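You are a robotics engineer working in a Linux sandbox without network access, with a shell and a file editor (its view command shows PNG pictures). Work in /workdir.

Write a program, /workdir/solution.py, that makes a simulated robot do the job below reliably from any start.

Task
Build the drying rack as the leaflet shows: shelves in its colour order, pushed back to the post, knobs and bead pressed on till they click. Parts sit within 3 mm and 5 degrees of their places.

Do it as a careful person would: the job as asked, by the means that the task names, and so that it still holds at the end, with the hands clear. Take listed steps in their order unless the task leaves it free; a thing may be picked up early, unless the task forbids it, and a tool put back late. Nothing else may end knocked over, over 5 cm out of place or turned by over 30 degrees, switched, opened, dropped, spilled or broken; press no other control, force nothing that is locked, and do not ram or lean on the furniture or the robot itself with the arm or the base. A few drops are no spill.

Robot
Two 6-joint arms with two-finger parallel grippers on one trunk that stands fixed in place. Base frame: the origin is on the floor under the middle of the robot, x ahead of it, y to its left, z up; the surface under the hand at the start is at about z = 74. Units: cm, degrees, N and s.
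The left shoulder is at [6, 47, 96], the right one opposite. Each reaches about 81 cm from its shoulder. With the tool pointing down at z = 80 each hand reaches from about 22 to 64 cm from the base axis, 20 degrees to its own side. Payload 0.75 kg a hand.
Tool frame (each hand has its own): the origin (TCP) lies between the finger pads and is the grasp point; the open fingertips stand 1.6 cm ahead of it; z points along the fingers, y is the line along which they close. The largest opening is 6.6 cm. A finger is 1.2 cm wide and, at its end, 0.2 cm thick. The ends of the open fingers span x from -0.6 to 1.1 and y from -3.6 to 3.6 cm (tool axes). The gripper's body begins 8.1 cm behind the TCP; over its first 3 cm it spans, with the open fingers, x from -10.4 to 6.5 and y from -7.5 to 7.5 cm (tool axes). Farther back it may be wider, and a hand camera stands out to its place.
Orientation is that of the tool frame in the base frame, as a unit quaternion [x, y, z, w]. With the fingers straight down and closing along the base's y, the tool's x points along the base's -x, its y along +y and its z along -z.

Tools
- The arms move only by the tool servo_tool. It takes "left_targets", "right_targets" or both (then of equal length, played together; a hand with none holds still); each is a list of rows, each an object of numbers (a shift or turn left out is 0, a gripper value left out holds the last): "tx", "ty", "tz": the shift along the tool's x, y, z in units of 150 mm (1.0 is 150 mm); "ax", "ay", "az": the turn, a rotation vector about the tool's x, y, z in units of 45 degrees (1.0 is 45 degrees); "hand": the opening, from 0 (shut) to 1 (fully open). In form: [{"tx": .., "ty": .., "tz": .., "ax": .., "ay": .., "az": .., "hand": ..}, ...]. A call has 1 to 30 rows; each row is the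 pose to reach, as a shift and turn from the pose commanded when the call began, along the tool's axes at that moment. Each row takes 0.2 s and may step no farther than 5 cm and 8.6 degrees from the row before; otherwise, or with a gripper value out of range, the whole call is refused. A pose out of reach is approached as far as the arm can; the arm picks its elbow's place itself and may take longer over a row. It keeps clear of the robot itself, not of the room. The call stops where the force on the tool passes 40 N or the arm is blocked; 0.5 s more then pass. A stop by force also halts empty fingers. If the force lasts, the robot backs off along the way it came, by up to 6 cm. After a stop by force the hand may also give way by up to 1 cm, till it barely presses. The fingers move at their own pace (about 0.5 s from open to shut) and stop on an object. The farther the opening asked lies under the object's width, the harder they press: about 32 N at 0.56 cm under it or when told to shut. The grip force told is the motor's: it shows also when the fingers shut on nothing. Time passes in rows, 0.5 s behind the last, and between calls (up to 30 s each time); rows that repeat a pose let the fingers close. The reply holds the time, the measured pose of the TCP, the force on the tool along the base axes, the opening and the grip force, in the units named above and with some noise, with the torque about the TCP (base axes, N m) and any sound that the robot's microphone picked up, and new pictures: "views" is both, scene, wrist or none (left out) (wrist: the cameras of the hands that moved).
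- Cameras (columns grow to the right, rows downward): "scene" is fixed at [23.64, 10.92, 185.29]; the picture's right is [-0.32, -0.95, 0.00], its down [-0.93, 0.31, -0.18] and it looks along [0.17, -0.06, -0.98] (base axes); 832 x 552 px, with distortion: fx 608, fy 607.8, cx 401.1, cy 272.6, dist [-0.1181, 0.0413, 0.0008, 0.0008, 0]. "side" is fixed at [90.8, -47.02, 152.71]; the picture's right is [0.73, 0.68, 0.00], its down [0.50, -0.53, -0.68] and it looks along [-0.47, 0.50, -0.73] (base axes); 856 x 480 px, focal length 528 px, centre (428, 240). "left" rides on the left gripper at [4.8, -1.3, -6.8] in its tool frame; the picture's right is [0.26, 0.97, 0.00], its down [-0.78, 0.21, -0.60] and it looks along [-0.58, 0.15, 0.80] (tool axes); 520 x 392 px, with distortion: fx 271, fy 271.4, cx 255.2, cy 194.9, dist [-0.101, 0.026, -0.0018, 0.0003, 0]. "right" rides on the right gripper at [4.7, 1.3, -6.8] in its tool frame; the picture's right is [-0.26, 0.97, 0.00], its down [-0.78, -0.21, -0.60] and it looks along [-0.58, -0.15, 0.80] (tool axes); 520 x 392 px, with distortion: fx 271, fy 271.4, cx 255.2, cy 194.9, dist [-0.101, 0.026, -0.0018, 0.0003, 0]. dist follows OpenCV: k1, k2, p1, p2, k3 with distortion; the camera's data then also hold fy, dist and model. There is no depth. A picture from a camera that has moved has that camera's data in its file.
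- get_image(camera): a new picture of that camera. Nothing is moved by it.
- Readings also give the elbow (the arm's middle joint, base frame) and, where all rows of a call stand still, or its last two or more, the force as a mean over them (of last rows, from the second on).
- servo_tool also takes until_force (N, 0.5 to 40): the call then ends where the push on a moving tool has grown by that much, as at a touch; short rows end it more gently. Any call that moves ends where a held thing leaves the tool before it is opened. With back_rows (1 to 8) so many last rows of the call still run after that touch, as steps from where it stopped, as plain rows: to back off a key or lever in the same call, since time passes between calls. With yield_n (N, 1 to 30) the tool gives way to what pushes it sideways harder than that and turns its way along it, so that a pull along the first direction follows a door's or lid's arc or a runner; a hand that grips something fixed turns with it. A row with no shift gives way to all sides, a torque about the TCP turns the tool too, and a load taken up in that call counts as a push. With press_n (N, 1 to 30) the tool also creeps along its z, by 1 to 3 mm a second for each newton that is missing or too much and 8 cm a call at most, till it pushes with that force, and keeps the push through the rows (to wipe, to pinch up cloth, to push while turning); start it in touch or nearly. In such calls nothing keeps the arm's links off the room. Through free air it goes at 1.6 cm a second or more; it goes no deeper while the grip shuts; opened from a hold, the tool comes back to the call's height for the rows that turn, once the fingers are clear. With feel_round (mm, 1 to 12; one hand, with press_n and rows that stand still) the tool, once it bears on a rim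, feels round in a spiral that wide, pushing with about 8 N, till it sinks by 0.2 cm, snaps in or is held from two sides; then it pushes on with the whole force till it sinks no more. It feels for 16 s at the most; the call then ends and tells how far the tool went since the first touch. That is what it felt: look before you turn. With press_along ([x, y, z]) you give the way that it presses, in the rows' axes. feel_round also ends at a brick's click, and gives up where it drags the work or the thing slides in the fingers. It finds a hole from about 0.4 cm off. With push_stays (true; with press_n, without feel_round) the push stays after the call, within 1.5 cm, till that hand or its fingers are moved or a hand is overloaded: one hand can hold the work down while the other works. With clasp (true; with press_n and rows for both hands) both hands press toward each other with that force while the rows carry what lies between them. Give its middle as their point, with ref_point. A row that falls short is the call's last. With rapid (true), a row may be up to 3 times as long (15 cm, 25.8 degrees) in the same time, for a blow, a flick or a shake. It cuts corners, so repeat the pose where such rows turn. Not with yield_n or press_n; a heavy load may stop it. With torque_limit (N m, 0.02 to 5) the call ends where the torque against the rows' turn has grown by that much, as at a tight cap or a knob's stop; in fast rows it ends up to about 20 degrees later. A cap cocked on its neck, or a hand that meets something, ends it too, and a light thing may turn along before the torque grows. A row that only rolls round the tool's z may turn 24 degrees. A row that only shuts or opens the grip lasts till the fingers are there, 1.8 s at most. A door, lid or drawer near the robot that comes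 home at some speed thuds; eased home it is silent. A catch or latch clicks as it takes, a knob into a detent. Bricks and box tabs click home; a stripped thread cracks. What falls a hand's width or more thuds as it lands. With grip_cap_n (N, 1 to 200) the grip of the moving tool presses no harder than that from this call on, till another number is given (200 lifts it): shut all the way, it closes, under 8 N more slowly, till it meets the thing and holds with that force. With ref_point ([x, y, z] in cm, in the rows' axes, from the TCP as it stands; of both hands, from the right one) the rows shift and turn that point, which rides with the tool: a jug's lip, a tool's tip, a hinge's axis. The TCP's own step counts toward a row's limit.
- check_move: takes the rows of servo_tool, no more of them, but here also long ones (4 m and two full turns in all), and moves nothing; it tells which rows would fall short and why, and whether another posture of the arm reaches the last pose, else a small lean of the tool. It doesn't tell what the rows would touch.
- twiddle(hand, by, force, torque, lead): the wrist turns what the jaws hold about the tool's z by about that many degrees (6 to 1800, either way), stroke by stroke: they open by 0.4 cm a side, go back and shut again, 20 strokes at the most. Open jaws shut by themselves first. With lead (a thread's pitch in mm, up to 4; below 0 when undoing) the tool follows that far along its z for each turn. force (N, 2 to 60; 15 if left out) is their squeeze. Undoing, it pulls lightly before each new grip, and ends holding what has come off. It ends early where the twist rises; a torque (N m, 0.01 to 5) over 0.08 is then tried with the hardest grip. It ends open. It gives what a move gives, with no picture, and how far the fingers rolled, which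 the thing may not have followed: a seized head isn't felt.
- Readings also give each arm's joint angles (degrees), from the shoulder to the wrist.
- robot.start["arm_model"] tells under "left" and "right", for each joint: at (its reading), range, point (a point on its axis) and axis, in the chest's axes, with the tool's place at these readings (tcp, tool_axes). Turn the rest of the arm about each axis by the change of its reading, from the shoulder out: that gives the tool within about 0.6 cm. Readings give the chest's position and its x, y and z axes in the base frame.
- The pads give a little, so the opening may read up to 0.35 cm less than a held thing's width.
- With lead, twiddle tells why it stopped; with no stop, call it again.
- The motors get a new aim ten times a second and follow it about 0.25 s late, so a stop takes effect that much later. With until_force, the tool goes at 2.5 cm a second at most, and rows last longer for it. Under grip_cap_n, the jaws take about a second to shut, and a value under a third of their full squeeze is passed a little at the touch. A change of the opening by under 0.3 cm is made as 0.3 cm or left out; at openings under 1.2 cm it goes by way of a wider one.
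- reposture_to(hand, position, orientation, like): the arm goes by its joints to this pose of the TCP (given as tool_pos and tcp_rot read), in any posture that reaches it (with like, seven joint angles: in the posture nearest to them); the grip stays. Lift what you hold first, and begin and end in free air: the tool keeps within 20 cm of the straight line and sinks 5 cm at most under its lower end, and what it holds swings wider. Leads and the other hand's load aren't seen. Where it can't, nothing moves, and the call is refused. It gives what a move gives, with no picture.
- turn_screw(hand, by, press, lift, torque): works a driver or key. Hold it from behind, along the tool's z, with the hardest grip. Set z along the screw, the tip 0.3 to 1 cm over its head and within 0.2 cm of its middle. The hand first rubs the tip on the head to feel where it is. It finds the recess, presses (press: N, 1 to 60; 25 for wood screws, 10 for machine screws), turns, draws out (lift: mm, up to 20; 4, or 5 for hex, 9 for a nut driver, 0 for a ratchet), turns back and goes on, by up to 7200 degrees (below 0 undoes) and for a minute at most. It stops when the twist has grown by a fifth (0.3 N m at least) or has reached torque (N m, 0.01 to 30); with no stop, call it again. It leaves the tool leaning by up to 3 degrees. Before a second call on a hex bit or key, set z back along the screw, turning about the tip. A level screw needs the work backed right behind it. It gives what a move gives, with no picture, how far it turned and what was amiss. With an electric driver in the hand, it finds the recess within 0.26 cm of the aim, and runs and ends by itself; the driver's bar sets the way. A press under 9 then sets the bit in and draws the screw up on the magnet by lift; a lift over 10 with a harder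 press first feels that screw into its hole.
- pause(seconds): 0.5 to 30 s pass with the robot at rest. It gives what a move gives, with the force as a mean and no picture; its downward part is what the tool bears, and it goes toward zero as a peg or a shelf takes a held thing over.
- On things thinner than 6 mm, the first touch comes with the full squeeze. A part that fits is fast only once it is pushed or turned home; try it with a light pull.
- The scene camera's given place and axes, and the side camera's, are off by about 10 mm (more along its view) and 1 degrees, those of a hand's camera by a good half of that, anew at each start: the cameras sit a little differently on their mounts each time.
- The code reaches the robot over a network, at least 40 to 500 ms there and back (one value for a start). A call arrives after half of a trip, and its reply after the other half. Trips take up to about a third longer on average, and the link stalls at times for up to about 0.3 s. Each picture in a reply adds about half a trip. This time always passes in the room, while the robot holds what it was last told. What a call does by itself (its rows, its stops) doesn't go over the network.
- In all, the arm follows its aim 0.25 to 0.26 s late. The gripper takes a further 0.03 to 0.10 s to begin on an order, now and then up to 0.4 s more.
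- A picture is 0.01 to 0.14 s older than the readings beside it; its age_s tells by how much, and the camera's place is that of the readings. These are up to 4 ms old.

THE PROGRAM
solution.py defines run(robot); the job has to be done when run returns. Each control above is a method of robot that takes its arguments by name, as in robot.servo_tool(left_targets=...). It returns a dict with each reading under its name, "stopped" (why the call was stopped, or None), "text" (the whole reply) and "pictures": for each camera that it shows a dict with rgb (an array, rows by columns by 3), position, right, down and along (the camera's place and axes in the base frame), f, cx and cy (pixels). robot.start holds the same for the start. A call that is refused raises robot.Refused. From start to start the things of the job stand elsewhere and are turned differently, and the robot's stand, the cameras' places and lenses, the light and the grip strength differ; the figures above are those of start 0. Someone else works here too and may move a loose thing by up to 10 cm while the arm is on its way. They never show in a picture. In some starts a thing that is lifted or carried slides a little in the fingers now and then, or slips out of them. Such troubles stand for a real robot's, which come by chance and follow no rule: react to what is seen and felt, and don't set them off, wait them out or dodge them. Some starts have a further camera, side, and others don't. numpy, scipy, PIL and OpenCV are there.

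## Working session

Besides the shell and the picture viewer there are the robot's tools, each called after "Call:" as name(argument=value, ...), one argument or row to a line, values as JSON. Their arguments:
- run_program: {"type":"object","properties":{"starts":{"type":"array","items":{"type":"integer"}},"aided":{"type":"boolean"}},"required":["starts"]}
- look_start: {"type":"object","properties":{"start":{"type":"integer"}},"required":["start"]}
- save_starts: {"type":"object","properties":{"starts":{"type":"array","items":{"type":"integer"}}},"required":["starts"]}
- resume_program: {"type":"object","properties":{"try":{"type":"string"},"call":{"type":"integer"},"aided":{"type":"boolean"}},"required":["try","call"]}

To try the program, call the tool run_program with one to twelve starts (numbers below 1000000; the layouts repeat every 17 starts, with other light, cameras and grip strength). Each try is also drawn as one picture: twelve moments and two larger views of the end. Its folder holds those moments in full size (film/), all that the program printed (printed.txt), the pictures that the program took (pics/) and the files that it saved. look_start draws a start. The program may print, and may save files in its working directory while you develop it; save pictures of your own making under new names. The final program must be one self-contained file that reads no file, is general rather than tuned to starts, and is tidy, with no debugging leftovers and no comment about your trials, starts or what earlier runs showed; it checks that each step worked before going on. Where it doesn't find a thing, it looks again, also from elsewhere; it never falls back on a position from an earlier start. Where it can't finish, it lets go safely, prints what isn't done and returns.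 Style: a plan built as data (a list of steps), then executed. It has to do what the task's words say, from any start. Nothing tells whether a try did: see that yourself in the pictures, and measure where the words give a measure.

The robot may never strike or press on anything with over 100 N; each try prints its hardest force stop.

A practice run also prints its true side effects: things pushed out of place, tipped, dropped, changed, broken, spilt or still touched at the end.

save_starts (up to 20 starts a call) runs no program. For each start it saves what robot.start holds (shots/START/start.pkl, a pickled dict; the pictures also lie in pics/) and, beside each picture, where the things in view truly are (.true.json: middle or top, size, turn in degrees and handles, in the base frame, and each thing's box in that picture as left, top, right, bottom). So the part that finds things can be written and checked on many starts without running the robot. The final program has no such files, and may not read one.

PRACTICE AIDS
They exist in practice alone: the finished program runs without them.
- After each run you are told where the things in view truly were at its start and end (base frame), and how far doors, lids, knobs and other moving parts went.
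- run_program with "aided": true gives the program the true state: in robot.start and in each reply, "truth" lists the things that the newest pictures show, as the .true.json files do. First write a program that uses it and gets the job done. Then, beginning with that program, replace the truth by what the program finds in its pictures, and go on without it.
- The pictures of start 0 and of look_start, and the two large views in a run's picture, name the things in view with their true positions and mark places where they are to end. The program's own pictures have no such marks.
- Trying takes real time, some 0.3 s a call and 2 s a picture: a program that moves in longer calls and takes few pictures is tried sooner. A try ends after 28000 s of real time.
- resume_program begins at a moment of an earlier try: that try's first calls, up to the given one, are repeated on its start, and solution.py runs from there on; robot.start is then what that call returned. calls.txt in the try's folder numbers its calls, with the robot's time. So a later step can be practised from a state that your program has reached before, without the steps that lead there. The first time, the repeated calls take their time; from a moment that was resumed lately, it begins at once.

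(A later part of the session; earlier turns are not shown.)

```bash
cd /workdir; wc -l src/*.py dev/*.py; cat src/_head.py src/a_geom.py src/b_shape.py
```

```text
     8 src/_head.py
   180 src/a_geom.py
   211 src/b_shape.py
    57 src/c_hand.py
   241 src/d_view.py
   159 src/e_parts.py
   140 src/f_belief.py
   123 src/g_space.py
   206 src/h_arms.py
    99 src/i_eyes.py
   345 src/k_hands.py
   416 src/m_rack.py
    16 dev/_b.py
    41 dev/ba.py
    53 dev/ba2.py
    29 dev/ba3.py
    46 dev/cad.py
    97 dev/devrun.py
   336 dev/e.py
     8 dev/ed.py
    37 dev/fake.py
    71 dev/fing.py
    16 dev/leads.py
     6 dev/lib.py
    14 dev/mont.py
    16 dev/t1.py
    29 dev/t10.py
    20 dev/t11.py
    13 dev/t12.py
    17 dev/t13.py
     8 dev/t13b.py
    20 dev/t14.py
    19 dev/t15.py
    19 dev/t16.py
    17 dev/t17.py
     9 dev/t18.py
    16 dev/t19.py
    12 dev/t2.py
     9 dev/t20.py
    13 dev/t21.py
     6 dev/t22.py
    16 dev/t23.py
    25 dev/t24.py
    18 dev/t25.py
    20 dev/t26.py
    16 dev/t27.py
    13 dev/t28.py
    14 dev/t3.py
    18 dev/t4.py
    20 dev/t5.py
    10 dev/t6.py
    26 dev/t7.py
    11 dev/t8.py
    37 dev/t9.py
    31 dev/x10.py
    58 dev/x2.py
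    11 dev/x3.py
    32 dev/x4.py
    16 dev/x5.py
    34 dev/x6.py
     7 dev/x7.py
    13 dev/x8.py
    16 dev/x9.py
    39 dev/xbot.py
  3699 total
import math
from dataclasses import dataclass

import cv2
import numpy as np
from scipy.sparse.csgraph import dijkstra
from scipy.spatial import ConvexHull
from scipy.spatial.transform import Rotation
# ---------------------------------------------------------------- geometry
# Lengths are in cm, angles in radians; a pose is a 4 x 4 matrix.

EX, EY, EZ = np.eye(3)
DEG = np.pi / 180


def unit(v):
    v = np.asarray(v, float)
    return v / np.linalg.norm(v, axis=-1, keepdims=True)


def norm(v):
    return float(np.linalg.norm(v))


def wrap(a):
    return (a + np.pi) % (2 * np.pi) - np.pi


def skew(v):
    return np.array([[0, -v[2], v[1]], [v[2], 0, -v[0]], [-v[1], v[0], 0.0]])


def rot(w):
    """Rotation matrix of a rotation vector."""
    return cv2.Rodrigues(np.asarray(w, float))[0]


def rotvec(R):
    return Rotation.from_matrix(R).as_rotvec()


def about(axis, angle):
    """Rotation matrices about the x (0), y (1) or z (2) axis."""
    R, i, j = np.zeros(np.shape(angle) + (3, 3)), (axis + 1) % 3, (axis + 2) % 3
    R[..., axis, axis], R[..., j, i], R[..., i, j] = 1, np.sin(angle), -np.sin(angle)
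    R[..., i, i] = R[..., j, j] = np.cos(angle)
    return R


def pose(p=(0, 0, 0), R=np.eye(3)):
    T = np.zeros(np.shape(p)[:-1] + (4, 4))
    T[..., :3, :3], T[..., :3, 3], T[..., 3, 3] = R, p, 1
    return T


def shift(x=0.0, y=0.0, z=0.0):
    return pose((x, y, z))


def turn(axis, angle):
    return pose(R=rot(np.asarray(axis, float) * angle))


def inv(T):
    return pose(-T[:3, :3].T @ T[:3, 3], T[:3, :3].T)


def apply(T, points):
    return np.asarray(points, float) @ T[:3, :3].T + T[:3, 3]


def moved(T, d):
    """The pose shifted along the axes of the frame that it is given in."""
    return pose(T[..., :3, 3] + np.asarray(d, float), T[..., :3, :3])


def frame(p, z, y):
    """The pose at p whose z axis is z and whose y axis is nearest to y."""
    z = unit(z)
    y = unit(np.asarray(y, float) - z * np.dot(y, z))
    return pose(p, np.c_[np.cross(y, z), y, z])


def flat(x, y, z, yaw):
    return pose((x, y, z), rot(EZ * yaw))


def yaw_of(T):
    return float(np.arctan2(T[1, 0], T[0, 0]))


def heading(angle):
    return np.array([np.cos(angle), np.sin(angle), 0.0])


def gap(A, B):
    """Distance and angle between two poses."""
    return norm(A[:3, 3] - B[:3, 3]), norm(rotvec(A[:3, :3].T @ B[:3, :3]))


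def blend(A, B, t):
    """The pose a share t of the way from A to B."""
    R = A[:3, :3] @ rot(rotvec(A[:3, :3].T @ B[:3, :3]) * t)
    return pose(A[:3, 3] + (B[:3, 3] - A[:3, 3]) * t, R)


def nudge(T, d):
    """The pose shifted by d[:3] and turned about its own origin by d[3:]."""
    return pose(T[:3, 3] + d[:3], rot(d[3:]) @ T[:3, :3])


def offset(A, B):
    """The six numbers that nudge A to B."""
    return np.r_[B[:3, 3] - A[:3, 3], rotvec(B[:3, :3] @ A[:3, :3].T)]


# -------------------------------------------------------------- kinematics

SIDE = {"left": 1, "right": -1}
OTHER = {"left": "right", "right": "left"}
UPPER_ARM = np.array([6.0, 0.0, 30.0])
FOREARM = 30.0
HAND_LENGTH = 19.97
JOINT_LOW = np.array([-175, -104, 2, -175, -105, -175]) * DEG
JOINT_HIGH = np.array([175, 70, 178, 175, 126, 175]) * DEG


def shoulder(hand):
    return np.array([6.0, 47.0 * SIDE[hand], 96.0])


def chain(hand, q):
    """For postures: the tool's pose, and a point on and the direction of each joint's axis."""
    q = np.moveaxis(q, -1, 0)
    R0 = about(2, q[0])
    R1 = R0 @ about(1, q[1])
    elbow = shoulder(hand) + R1 @ UPPER_ARM
    R2 = R1 @ about(1, q[2])
    wrist = elbow + R2[..., 2] * FOREARM
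    R3 = R2 @ about(2, q[3])
    R5 = R3 @ about(1, q[4]) @ about(2, q[5])
    points = np.stack([shoulder(hand) + 0 * elbow] * 2 + [elbow] + [wrist] * 3, -2)
    axes = np.stack([R0[..., 2], R0[..., 1], R0[..., 1], R2[..., 2], R3[..., 1], R5[..., 2]], -2)
    return pose(wrist + R5[..., 2] * HAND_LENGTH, R5), points, axes


def forward(hand, q):
    return chain(hand, q)[0]


def jacobian(hand, q):
    """Shift and turn of the tool for each joint's turn."""
    T, points, axes = chain(hand, q)
    return np.r_[np.cross(axes, T[:3, 3] - points).T, axes.T]


def solve(hand, T):
    """Joint angles with the elbow up for tool poses, and whether each is within reach."""
    x, y, z = np.moveaxis(T[..., :3, 3] - T[..., :3, 2] * HAND_LENGTH - shoulder(hand), -1, 0)
    upper, bend = norm(UPPER_ARM), math.atan2(UPPER_ARM[0], UPPER_ARM[2])
    c = (x * x + y * y + z * z - upper * upper - FOREARM ** 2) / (2 * upper * FOREARM)
    knee = np.arccos(np.clip(c, -1, 1))
    waist = np.arctan2(y, x)
    lift = np.arctan2(np.hypot(x, y), z) - np.arctan2(FOREARM * np.sin(knee), upper + FOREARM * c)
    W = about(1, -lift - knee) @ about(2, -waist) @ T[..., :3, :3]
    q = [waist, lift - bend, knee + bend, np.arctan2(W[..., 1, 2], W[..., 0, 2]),
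         np.arccos(np.clip(W[..., 2, 2], -1, 1)), np.arctan2(W[..., 2, 1], -W[..., 2, 0])]
    return np.stack(q, -1), np.abs(c) <= 1


def inverse(hand, T, near):
    """Joint angles for a tool pose, with the wrist as near as may be to a posture; None if out of reach."""
    q, reached = solve(hand, T)
    if abs(wrap(q[3] - near[3])) > np.pi / 2 and near[4] < 0.5:
        q[3:] = q[3] + np.pi, -q[4], q[5] + np.pi
    q[[3, 5]] = near[[3, 5]] + wrap(q[[3, 5]] - near[[3, 5]])
    return q if reached else None


def joints_of(reply, hand):
    """The joint readings, with the same sense of turning for both arms."""
    a = np.array(reply[hand + "_joint angles"]) * DEG
    s = -SIDE[hand]
    return np.array([s * a[0], a[1], a[3], s * a[4], a[5], s * a[6]])


def tool_of(reply, hand):
    return pose(reply[hand + "_tool_pos"], Rotation.from_quat(reply[hand + "_tcp_rot"]).as_matrix())
# ------------------------------------------------------------------ shapes

EDGE_STEP = 0.12


class Solid:
    """A convex body, given by its corners."""

    def __init__(self, corners, smooth=False):
        self.corners = np.asarray(corners, float)
        hull = ConvexHull(self.corners)
        planes = hull.equations[np.unique(hull.equations.round(4), axis=0, return_index=True)[1]]
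        self.normals, self.offsets = planes[:, :3], planes[:, 3]
        self.centre = self.corners.mean(0)
        self.radius = np.linalg.norm(self.corners - self.centre, axis=1).max()
        self.smooth = smooth

    def depth(self, points):
        """How far points lie outside the nearest face plane; below 0 inside."""
        return (points @ self.normals.T + self.offsets).max(-1)

    def lines(self):
        """The pairs of corners that bound its sharp edges."""
        on = np.abs(self.corners @ self.normals.T + self.offsets) < 2e-3
        count = len(self.corners)
        for i in range(count if not self.smooth else 0):
            for j in range(i):
                shared = self.normals[on[i] & on[j]]
                if len(shared) > 1 and (shared @ shared.T).min() < 0.9:
                    yield self.corners[i], self.corners[j]

    def blocks(self, eye, points, margin):
        """Which of the sight lines from the eye to the points pass through it."""
        at_eye = self.normals @ eye + self.offsets - margin
        rate = (points - eye) @ self.normals.T
        rate = np.where(np.abs(rate) < 1e-9, 1e-9, rate)
        t = -at_eye / rate
        enter = np.where(rate < 0, t, 0).max(1)
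        leave = np.where(rate > 0, t, 1).min(1)
        return np.maximum(enter, 0) < np.minimum(leave, 1)


def box(x0, x1, y0, y1, z0, z1):
    return Solid([(x, y, z) for x in (x0, x1) for y in (y0, y1) for z in (z0, z1)])


def drum(radius, z0, z1, x=0.0, y=0.0, bevel=0.0):
    """A cylinder along z, with bevelled rims."""
    rings = [(radius - bevel, z0), (radius, z0 + bevel), (radius, z1 - bevel), (radius - bevel, z1)]
    solid = Solid([(x, y, z) + r * heading(a * DEG) for r, z in rings for a in range(0, 360, 30)], True)
    solid.drum = (radius, z0, z1, np.array([x, y, 0.0]), bevel)
    return solid


def circle(radius):
    """Outward directions and tangents of points spread round a circle about z."""
    a = np.linspace(0, 2 * np.pi, int(2 * np.pi * radius / EDGE_STEP * 1.5 + 0.37), endpoint=False)
    return np.c_[np.cos(a), np.sin(a), 0 * a], np.c_[-np.sin(a), np.cos(a), 0 * a]


class Shape:
    """A rigid thing: its convex bodies, and points along the edges that pictures show."""

    def __init__(self, solids, rims=(), lines=(), blank=()):
        self.solids = list(solids) + list(blank)
        points, tangents = [np.zeros((0, 3))], [np.zeros((0, 3))]
        for a, b in [line for s in solids for line in s.lines()]:
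            p, t = self.spread(a, b)
            keep = self.is_edge(p, t[0])
            points.append(p[keep])
            tangents.append(t[keep])
        for a, b in lines:
            p, t = self.spread(np.array(a, float), np.array(b, float))
            points.append(p)
            tangents.append(t)
        for centre, axis, radius in rims:
            T, (out, along) = frame(centre, axis, EY), circle(radius)
            points.append(apply(T, out * radius))
            tangents.append(along @ T[:3, :3].T)
        self.drums = [s.drum for s in solids if s.smooth]
        self.points, self.tangents = np.concatenate(points), np.concatenate(tangents)
        self.corners = np.concatenate([s.corners for s in self.solids])
        self.centre = (self.corners.min(0) + self.corners.max(0)) / 2
        self.radius = np.linalg.norm(self.corners - self.centre, axis=1).max()

    @staticmethod
    def spread(a, b):
        n = max(1, int(norm(b - a) / EDGE_STEP + 0.37))
        return a + (b - a) * ((np.arange(n) + 0.5) / n)[:, None], np.tile(unit(b - a), (n, 1))

    def is_edge(self, points, tangent):
        """False where a line lies inside the thing or within one of its faces."""
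        u = unit(np.cross(tangent, [0.31, 0.53, 0.79]))
        a = (np.arange(16) * np.pi / 8)[:, None]
        ring = points[:, None] + 0.03 * (np.cos(a) * u + np.sin(a) * np.cross(tangent, u))
        inside = (self.depth(ring) < 3e-3).sum(1)
        return (inside < 8) | ((inside > 10) & (inside < 16))

    def depth(self, points):
        return np.min([s.depth(points) for s in self.solids], axis=0)

    def outline(self, eye):
        """Edge points and their tangents, with the outlines of cylinders as the eye sees them."""
        points, tangents = [self.points], [self.tangents]
        for r, z0, z1, axis, bevel in self.drums:
            d, (out, along) = eye - axis, circle(r)
            for way in (-1, 1) if norm(d[:2]) > r * 1.05 else ():
                foot = axis + r * heading(math.atan2(d[1], d[0]) + way * math.acos(r / norm(d[:2])))
                p, t = self.spread(foot + EZ * (z0 + bevel), foot + EZ * (z1 - bevel))
                points.append(p)
                tangents.append(t)
            for z, way in ((z0, -1), (z1, 1)):
                inner, outer = out * (r - bevel) + EZ * z, out * r + EZ * (z - way * bevel)
                end, flank = way * (d[2] - z) > 0, np.sum((d - outer) * out, 1) > 0
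                slope = np.sum((d - inner) * (out + way * EZ), 1) > 0
                for ring, keep in ((inner, slope != end), (outer, slope != flank)):
                    points.append(axis + ring[keep])
                    tangents.append(along[keep])
        return np.concatenate(points), np.concatenate(tangents)

    def hides(self, eye, points, margin):
        """Which points it hides from the eye, all in its own frame."""
        hidden = np.zeros(len(points), bool)
        way = points - eye
        length = np.linalg.norm(way, axis=1)
        for s in self.solids:
            along = np.clip(way @ (s.centre - eye) / length, 0, length)
            near = np.linalg.norm(eye + way * (along / length)[:, None] - s.centre, axis=1) < s.radius + margin + 0.1
            near &= ~hidden
            if near.any():
                hidden[near] = s.blocks(eye, points[near], margin)
        return hidden


class Group:
    """Shapes that are joined, each with its pose."""

    def __init__(self, members):
        self.members = members

    def outline(self, eye):
        found = [(T, *shape.outline(apply(inv(T), eye))) for shape, T in self.members]
        return (np.concatenate([apply(T, points) for T, points, _ in found]),
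                np.concatenate([tangents @ T[:3, :3].T for T, _, tangents in found]))

    def hides(self, eye, points, margin):
        return np.any([shape.hides(apply(inv(T), eye), apply(inv(T), points), margin)
                       for shape, T in self.members], axis=0)


class Boxes:
    """A set of boxes, each with its own axes and a margin to be kept around it."""

    def __init__(self, centres, axes, halves, margins):
        self.centres, self.axes, self.halves, self.margins = centres, axes, halves, margins

    @staticmethod
    def of(*spans, margin=0.0):
        """Boxes along the axes, each given as x0, x1, y0, y1, z0, z1."""
        spans = np.array(spans, float).reshape(-1, 3, 2)
        return Boxes(spans.mean(2), np.tile(np.eye(3), (len(spans), 1, 1)),
                     np.abs(spans[..., 1] - spans[..., 0]) / 2, np.full(len(spans), margin))

    @staticmethod
    def join(sets):
        sets = [Boxes.of()] + list(sets)
        return Boxes(*[np.concatenate([getattr(s, key) for s in sets])
                       for key in ("centres", "axes", "halves", "margins")])

    def __getitem__(self, index):
        return Boxes(self.centres[index], self.axes[index], self.halves[index], self.margins[index])

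    def at(self, poses):
        """The boxes at one pose, or at each of several poses."""
        poses = np.reshape(poses, (-1, 4, 4))
        centres = self.centres @ poses[:, :3, :3].transpose(0, 2, 1) + poses[:, None, :3, 3]
        axes = poses[:, None, :3, :3] @ self.axes
        return Boxes(centres.reshape(-1, 3), axes.reshape(-1, 3, 3),
                     np.tile(self.halves, (len(poses), 1)), np.tile(self.margins, len(poses)))

    def room(self, others, enough=3.0):
        """For each box, how far it is clear of the others beyond the margins, up to enough."""
        result = np.full(len(self.centres), enough)
        if not len(others.centres) or not len(result):
            return result
        local = (self.centres[None] - others.centres[:, None]) @ others.axes
        far = np.linalg.norm(np.maximum(np.abs(local) - others.halves[:, None], 0), axis=2)
        reach = np.linalg.norm(self.halves, axis=1) + self.margins + enough
        j, i = np.nonzero(far < reach + others.margins[:, None])
        a, b, t = others.halves[j], self.halves[i], local[j, i]
        R = others.axes[j].transpose(0, 2, 1) @ self.axes[i]
        size = np.abs(R)
        faces = np.maximum((np.abs(t) - a - np.einsum("nij,nj->ni", size, b)).max(1, initial=-99),
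                           (np.abs(np.einsum("ni,nij->nj", t, R)) - b
                            - np.einsum("ni,nij->nj", a, size)).max(1, initial=-99))
        p, q = [1, 2, 0], [2, 0, 1]
        edges = (np.abs(t[:, q, None] * R[:, p] - t[:, p, None] * R[:, q])
                 - a[:, p, None] * size[:, q] - a[:, q, None] * size[:, p]
                 - b[:, None, p] * size[:, :, q] - b[:, None, q] * size[:, :, p])
        sine = np.sqrt(np.maximum(1 - R * R, 1e-9))
        edges = np.where(sine > 0.02, edges / sine, -99).max((1, 2), initial=-99)
        np.minimum.at(result, i, np.maximum(faces, edges) - self.margins[i] - others.margins[j])
        return result

    def hides(self, eye, points, margin=0.0):
        """Which of the points lie behind a box as seen from the eye."""
        start = (eye - self.centres)[:, None] @ self.axes
        way = (points - eye) @ self.axes
        way = np.where(np.abs(way) < 1e-9, 1e-9, way)
        ends = np.array([(side * (self.halves[:, None] + margin) - start) / way for side in (-1, 1)])
        return (np.maximum(ends.min(0).max(2), 0) < np.minimum(ends.max(0).min(2), 1)).any(0)
```

```bash
cd /workdir; cat src/c_hand.py src/d_view.py
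```

```text
# ---------------------------------------------------------------- the hand

OPEN = 6.6
TIP = 1.6
CAMERA_MOUNT = {
    "left": pose([4.77, -1.27, -6.85], rot(np.array([-31.0, -23.97, 72.43]) * DEG)),
    "right": pose([4.79, 1.18, -6.88], rot(np.array([-25.55, -33.43, 100.75]) * DEG)),
}


def finger_point(way, back, edge, outer=0):
    """A point of a shut finger, so far back from its tip, on its -x (0) or +x (1) edge."""
    x = (-0.11 - 0.365 * back, 0.87 + 0.198 * back)[edge]
    return x, way * (0.102 * back + outer * (0.2 + 0.336 * back)), TIP - back


def finger_shape(way):
    wedge = Solid([finger_point(way, b, e, o) for b in (0, 8) for e in (0, 1) for o in (0, 1)], True)
    knuckle = Solid([(x, way * y, z) for x, z in ((1.6, -2.7), (2.3, -3.3), (2.65, -4.2), (2.65, -7), (0, -7))
                     for y in (0.6, 3.0)], True)
    shape = Shape([], lines=[(finger_point(way, 0.15, 0), finger_point(way, 5, 0)),
                             (finger_point(way, 0.15, 1, 1), finger_point(way, 3, 1, 1))]
                  + [(finger_point(way, 0, 0), finger_point(way, 0, 1))] * 2, blank=[wedge, knuckle])
    return shape


FINGERS = {way: finger_shape(way) for way in (-1, 1)}


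def finger_screens(mount, opening):
    """The fingers as they stand before a hand's camera."""
    return [(FINGERS[way], inv(mount) @ shift(y=way * opening / 2), 0.12) for way in (-1, 1)]


def finger_boxes(opening):
    spans = []
    for near, far in ((0, 0.4), (0.4, 0.9), (0.9, 1.6), (1.6, 2.6), (2.6, 3.8), (3.8, 5.0), (5.0, 7.0), (7.0, 8.8)):
        low, high = {7.0: (-2.8, 2.8), 8.8: (-2.2, 2.0)}.get(far, [finger_point(1, far, edge)[0] for edge in (0, 1)])
        inner, outer = finger_point(1, near, 0)[1], min(finger_point(1, far, 0, 1)[1], 2.9)
        spans += [(low, high, way * (opening / 2 + inner), way * (opening / 2 + outer), TIP - far, TIP - near)
                  for way in (-1, 1)]
    return Boxes.of(*spans)


HAND_BODY = Boxes.join([
    Boxes.of((-2.1, 1.6, -7.6, 7.6, -9.7, -7.0), (1.6, 6.5, -2.4, 2.4, -9.0, -6.6), (-4.2, 1.6, -2.6, 2.6, -13.3, -8.0),
             (-7.5, -4.0, -2.2, 2.2, -13.3, -11.2), (-3.8, 3.8, -3.8, 3.8, -22.5, -13.0), margin=0.4),
    Boxes.of((-2.2, 2.2, -2.2, 2.2, -1.2, 1.2), margin=0.4).at(shift(-8.8, 0, -11.2) @ turn(EY, 25 * DEG))])


def link_boxes(hand, postures):
    """The upper arm and the forearm in each of the postures."""
    _, points, directions = chain(hand, np.array(postures))
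    along, across = unit(points[:, 2:4] - points[:, 1:3]), directions[:, 1:3]
    axes = np.stack([np.cross(across, along), across, along], -1).reshape(-1, 3, 3)
    halves = np.tile([[4.5, 4.5, 18.5], [3.2, 3.5, 17.5]], (len(postures), 1))
    return Boxes((points[:, 2:4] + points[:, 1:3]).reshape(-1, 3) / 2, axes, halves, np.ones(len(axes)))
# ---------------------------------------------------------------- pictures


def camera_pose(picture):
    R = np.c_[picture["right"], picture["down"], picture["along"]]
    u, _, vt = np.linalg.svd(R)
    return pose(picture["position"], u @ vt)


def sample(image, uv):
    """Bilinear samples of an image at an array of pixel positions."""
    shape = uv.shape[:-1]
    uv = uv.reshape(shape[0], -1, 2).astype(np.float32)
    out = cv2.remap(image, uv, None, cv2.INTER_LINEAR, borderMode=cv2.BORDER_REPLICATE)
    return out.reshape(shape + image.shape[2:])


class View:
    """One picture: its lens, and how well lines at given places fit its edges."""

    BINS = 8

    def __init__(self, picture):
        self.rgb = np.asarray(picture["rgb"])
        self.size = np.array(self.rgb.shape[1::-1])
        self.focal = np.array([picture["f"], picture.get("fy", picture["f"])])
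        self.middle = np.array([picture["cx"], picture["cy"]]) + PIXEL_ORIGIN
        self.dist = np.array(picture.get("dist", np.zeros(5)), float)
        image = cv2.GaussianBlur(self.rgb.astype(np.float32), (0, 0), 0.7)
        self.image = image
        level = cv2.GaussianBlur(image.mean(2), (0, 0), 2.5)[..., None] + 25
        mix = np.array([[1, 1, 1], [2.4, -2.4, 0], [1.1, 1.1, -2.2]], np.float32) / 3
        colour = image @ mix.T
        self.slope = np.dstack([cv2.Scharr(colour, -1, 1, 0) / 32, cv2.Scharr(colour, -1, 0, 1) / 32])
        self.level = level[..., 0]
        self.maps = {}

    def project(self, P):
        """Pixels of points in the camera's frame."""
        k1, k2, p1, p2, k3 = self.dist
        z = np.maximum(P[..., 2], 0.05)
        x, y = P[..., 0] / z, P[..., 1] / z
        r2 = np.minimum(x * x + y * y, 4.0)
        k = 1 + r2 * (k1 + r2 * (k2 + r2 * k3))
        return np.stack([x * k + 2 * p1 * x * y + p2 * (r2 + 2 * x * x),
                         y * k + p1 * (r2 + 2 * y * y) + 2 * p2 * x * y], -1) * self.focal + self.middle

    def rays(self, uv):
        """Directions in the camera's frame of pixels, scaled to a depth of 1."""
        uv = np.asarray(uv, float)
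        P = np.ones(uv.shape[:-1] + (3,))
        P[..., :2] = (uv - self.middle) / self.focal
        for _ in range(8):
            P[..., :2] += (uv - self.project(P)) / self.focal
        return P

    def shows(self, P, border=3):
        uv = self.project(P)
        return (P[..., 2] > 1) & (uv > border).all(-1) & (uv < self.size - 1 - border).all(-1)

    def lines(self, P, tangents, pivot):
        """Pixels and normals of edge points, and how they move as their body is nudged about a pivot."""
        uv = self.project(P)
        D = np.stack([self.project(P + e * 1e-3) - uv for e in np.eye(3)], -1) * 1e3
        along = np.einsum("nij,nj->ni", D, tangents)
        normal = np.c_[-along[:, 1], along[:, 0]] / (np.linalg.norm(along, axis=1)[:, None] + 1e-9)
        J = np.concatenate([D, np.cross((P - pivot)[:, None], D)], 2)
        return uv, normal, J, np.linalg.norm(along, axis=1)

    def edge_map(self, blur):
        """For each direction, how near each pixel is to an edge that runs that way."""
        if blur not in self.maps:
            gx, gy = self.slope[..., :3], self.slope[..., 3:]
            xx, xy, yy = [np.einsum("ijk,ijk->ij", a, b) for a, b in ((gx, gx), (gx, gy), (gy, gy))]
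            size = cv2.sqrt(xx + yy) / self.level
            size = size * size / (size * size + WEAK_EDGE ** 2 * 2)
            angle = cv2.phase(xx - yy, 2 * xy)
            grow = cv2.getStructuringElement(cv2.MORPH_ELLIPSE, (2 * blur - 1, 2 * blur - 1))
            maps = []
            for k in range(self.BINS):
                m = size * np.maximum(np.cos(angle - np.float32(2 * np.pi * k / self.BINS)), 0) ** 2
                maps.append(cv2.GaussianBlur(cv2.dilate(m, grow), (0, 0), blur * 0.6))
            self.maps[blur] = np.array(maps)
        return self.maps[blur]

    def crossings(self, uv, normal, reach):
        """The edges met along each normal: their distances and strengths (0 to 1)."""
        steps = np.arange(-reach - 1, reach + 2)
        tangent = np.c_[normal[:, 1], -normal[:, 0]]
        grid = uv[:, None] + steps[None, :, None] * normal[:, None]
        slope = sum(sample(self.slope, grid + k * tangent[:, None]) for k in (-1.2, 0, 1.2)) / 3
        across = np.linalg.norm(slope[..., :3] * normal[:, None, :1] + slope[..., 3:] * normal[:, None, 1:], axis=2)
        along = np.linalg.norm(slope[..., :3] * tangent[:, None, :1] + slope[..., 3:] * tangent[:, None, 1:], axis=2)
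        a, b, c = across[:, :-2], across[:, 1:-1], across[:, 2:]
        peak = (b > a) & (b >= c)
        place = steps[1:-1] + np.where(peak, 0.5 * (a - c) / np.minimum(a - 2 * b + c, -1e-6), 0)
        size = np.maximum(b - 1.5 * along[:, 1:-1], 0) / sample(self.level, grid[:, 1:-1])
        strength = np.where(peak, size ** 2 / (size ** 2 + WEAK_EDGE ** 2), 0)
        best = np.argsort(-strength, axis=1)[:, :5]
        return np.take_along_axis(place, best, 1), np.take_along_axis(strength, best, 1)


PIXEL_ORIGIN = 0.0
WEAK_EDGE = 0.016


def visible_edges(view, shape, T, screens, spacing=4.0, limit=600):
    """The edge points of a shape at pose T (camera frame) that nothing hides, thinned out evenly.

    screens lists (shape, pose in the camera's frame, margin) of what may stand before it.
    """
    eye = inv(T)[:3, 3]
    points, tangents = shape.outline(eye)
    P = apply(T, points)
    index = np.flatnonzero(view.shows(P))
    if len(index):
        pixels = np.linalg.norm(view.project(P[index] + tangents[index] @ T[:3, :3].T * EDGE_STEP)
                                - view.project(P[index]), axis=1)
        run = np.cumsum(pixels)
        spacing = max(spacing, run[-1] / (limit * 2.2))
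        index = index[np.diff(np.floor(run / spacing), prepend=-1) > 0]
        index = index[~shape.hides(eye, points[index], -0.025)]
    for other, place, margin in screens:
        if len(index):
            back = inv(place)
            index = index[~other.hides(back[:3, 3], apply(back, P[index]), margin)]
    return points[index], tangents[index], index


@dataclass
class Match:
    """A shape fitted to a picture."""
    pose: np.ndarray
    information: np.ndarray
    support: float
    points: np.ndarray
    cost: float


def refine(view, points, tangents, T, prior, weight, widths):
    """Pull edge points onto the picture's edges; weight is the inverse covariance about the prior pose."""
    for width in widths:
        uv, normal, J, _ = view.lines(apply(T, points), tangents @ T[:3, :3].T, T[:3, 3])
        J = np.einsum("ni,nij->nj", normal, J)
        place, strength = view.crossings(uv, normal, int(2.5 * width + 1.5))
        start, d = offset(prior, T), np.zeros(6)
        noise = (0.3 ** 2 + 0.2 * width ** 2) * max(1.0, len(points) / 25)
        for _ in range(4):
            near = strength * np.exp(-0.5 * ((place - (J @ d)[:, None]) / width) ** 2)
            share = near / (near.sum(1, keepdims=True) + 0.25)
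            H = (J * share.sum(1)[:, None]).T @ J / noise
            d = np.linalg.solve(H + weight, J.T @ (share * place).sum(1) / noise - weight @ start)
        T = nudge(T, d)
    d = offset(prior, T)
    return Match(T, H, float(near.max(1).mean()), apply(T, points), float(d @ weight @ d))


def fit_shape(view, shape, prior, cov, screens=(), tries=5):
    """The pose of a shape in the camera's frame that fits the picture best, near a prior pose."""
    points, tangents, _ = visible_edges(view, shape, prior, screens)
    if len(points) < 12:
        return None
    weight = np.linalg.inv(cov)
    starts = search_poses(view, points, tangents, prior, cov, tries)
    found = [refine(view, points, tangents, T, prior, weight, (2.5, 1.6, 1.0)) for T in starts]
    best = max(found, key=lambda m: m.support - 0.004 * m.cost)
    points, tangents, _ = visible_edges(view, shape, best.pose, screens, 3.0)
    if len(points) < 12:
        return None
    return refine(view, points, tangents, best.pose, prior, weight, (1.2, 0.8, 0.8))


def search_poses(view, points, tangents, prior, cov, keep):
    """A random search, ever narrower, for poses whose edges lie on the picture's."""
    rng = np.random.default_rng(1)
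    pick = np.linspace(0, len(points) - 1, min(len(points), 130)).astype(int)
    P, tangents = apply(prior, points[pick]), tangents[pick] @ prior[:3, :3].T
    uv, normal, J, _ = view.lines(P, tangents, prior[:3, 3])
    root = np.linalg.cholesky(cov)
    _, spread, modes = np.linalg.svd(np.einsum("ni,nij->nj", normal, J) @ root / np.sqrt(len(P)), full_matrices=False)
    if spread[0] < 1.2:
        return [prior]
    modes = root @ modes.T
    bins = np.round(np.arctan2(normal[:, 1], normal[:, 0]) / np.pi * view.BINS).astype(int) % view.BINS
    J = (J @ modes).reshape(-1, 6).astype(np.float32)

    def score(z, blur):
        at = uv + (z.astype(np.float32) @ J.T).reshape(len(z), -1, 2)
        u, v = np.clip(np.round(at), 0, view.size - 1).astype(int).transpose(2, 0, 1)
        return view.edge_map(blur)[bins, v, u].mean(1) - 0.004 * (z * z).sum(1)

    def best_apart(z, value, count, apart):
        chosen = []
        for i in np.argsort(-value)[:400]:
            if len(chosen) < count and all(norm((z[i] - c) * spread) > apart for c in chosen):
                chosen.append(z[i])
        return np.array(chosen)

    count = int(np.clip(60 * np.prod(np.maximum(spread / 2.5, 1)), 300, 9000))
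    z = rng.normal(size=(count, 6)) * np.where(spread > 1, 1.3, 0)
    for blur, count, step in ((4, 4 * keep, 2.2), (2, 2 * keep, 1.0)) if spread[0] > 4 else ((2, 2 * keep, 1.0),):
        z = best_apart(z, score(z, blur), count, blur * 0.8)
        for _ in range(3):
            near = z[:, None] + rng.normal(size=(len(z), 30, 6)) * np.minimum(step / spread, 0.6)
            near[:, 0] = z
            z = near[np.arange(len(z)), score(near.reshape(-1, 6), blur).reshape(len(z), -1).argmax(1)]
    return [prior] + [nudge(prior, modes @ c) for c in best_apart(z, score(z, 2), keep, 1.5)]


def find_mount(hand, shots):
    """Where a hand's camera truly sits, from its fingers in pictures given as (view, opening)."""
    nominal = inv(CAMERA_MOUNT[hand])
    lever = np.eye(6)
    lever[:3, 3:] = -skew(nominal[:3, 3])
    cov = lever @ np.diag([0.5, 0.5, 0.6] + [0.35 * DEG] * 3) ** 2 @ lever.T
    weight = np.linalg.inv(cov)
    sets = []
    for view, opening in shots:
        points = np.concatenate([FINGERS[w].points + EY * w * opening / 2 for w in (-1, 1)])
        tangents = np.concatenate([FINGERS[w].tangents for w in (-1, 1)])
        keep = view.shows(apply(nominal, points), 12)
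        sets.append((view, points[keep], tangents[keep]))
    view, points, tangents = sets[0]
    starts = search_poses(view, points, tangents, nominal, cov, 10)
    found = [refine(view, points, tangents, T, nominal, weight, (3, 2, 1.2, 0.8)) for T in starts]

    def worth(m):
        uv, normal, _, _ = view.lines(apply(m.pose, points), tangents @ m.pose[:3, :3].T, m.pose[:3, 3])
        sides = [sample(view.image, (uv + k * normal)[None])[0].max(1) for k in (-3, 3)]
        return m.support - 0.004 * m.cost - np.mean(np.minimum(*sides) > 80)

    best = max(found, key=worth)
    T = best.pose
    for _ in range(2):
        total, pull = weight.copy(), weight @ offset(T, nominal)
        for view, points, tangents in sets:
            m = refine(view, points, tangents, T, T, weight, (1.5, 0.8, 0.8))
            total += m.information
            pull += (m.information + weight) @ offset(T, m.pose)
        T = nudge(T, np.linalg.solve(total, pull))
    return inv(T), best.support
```

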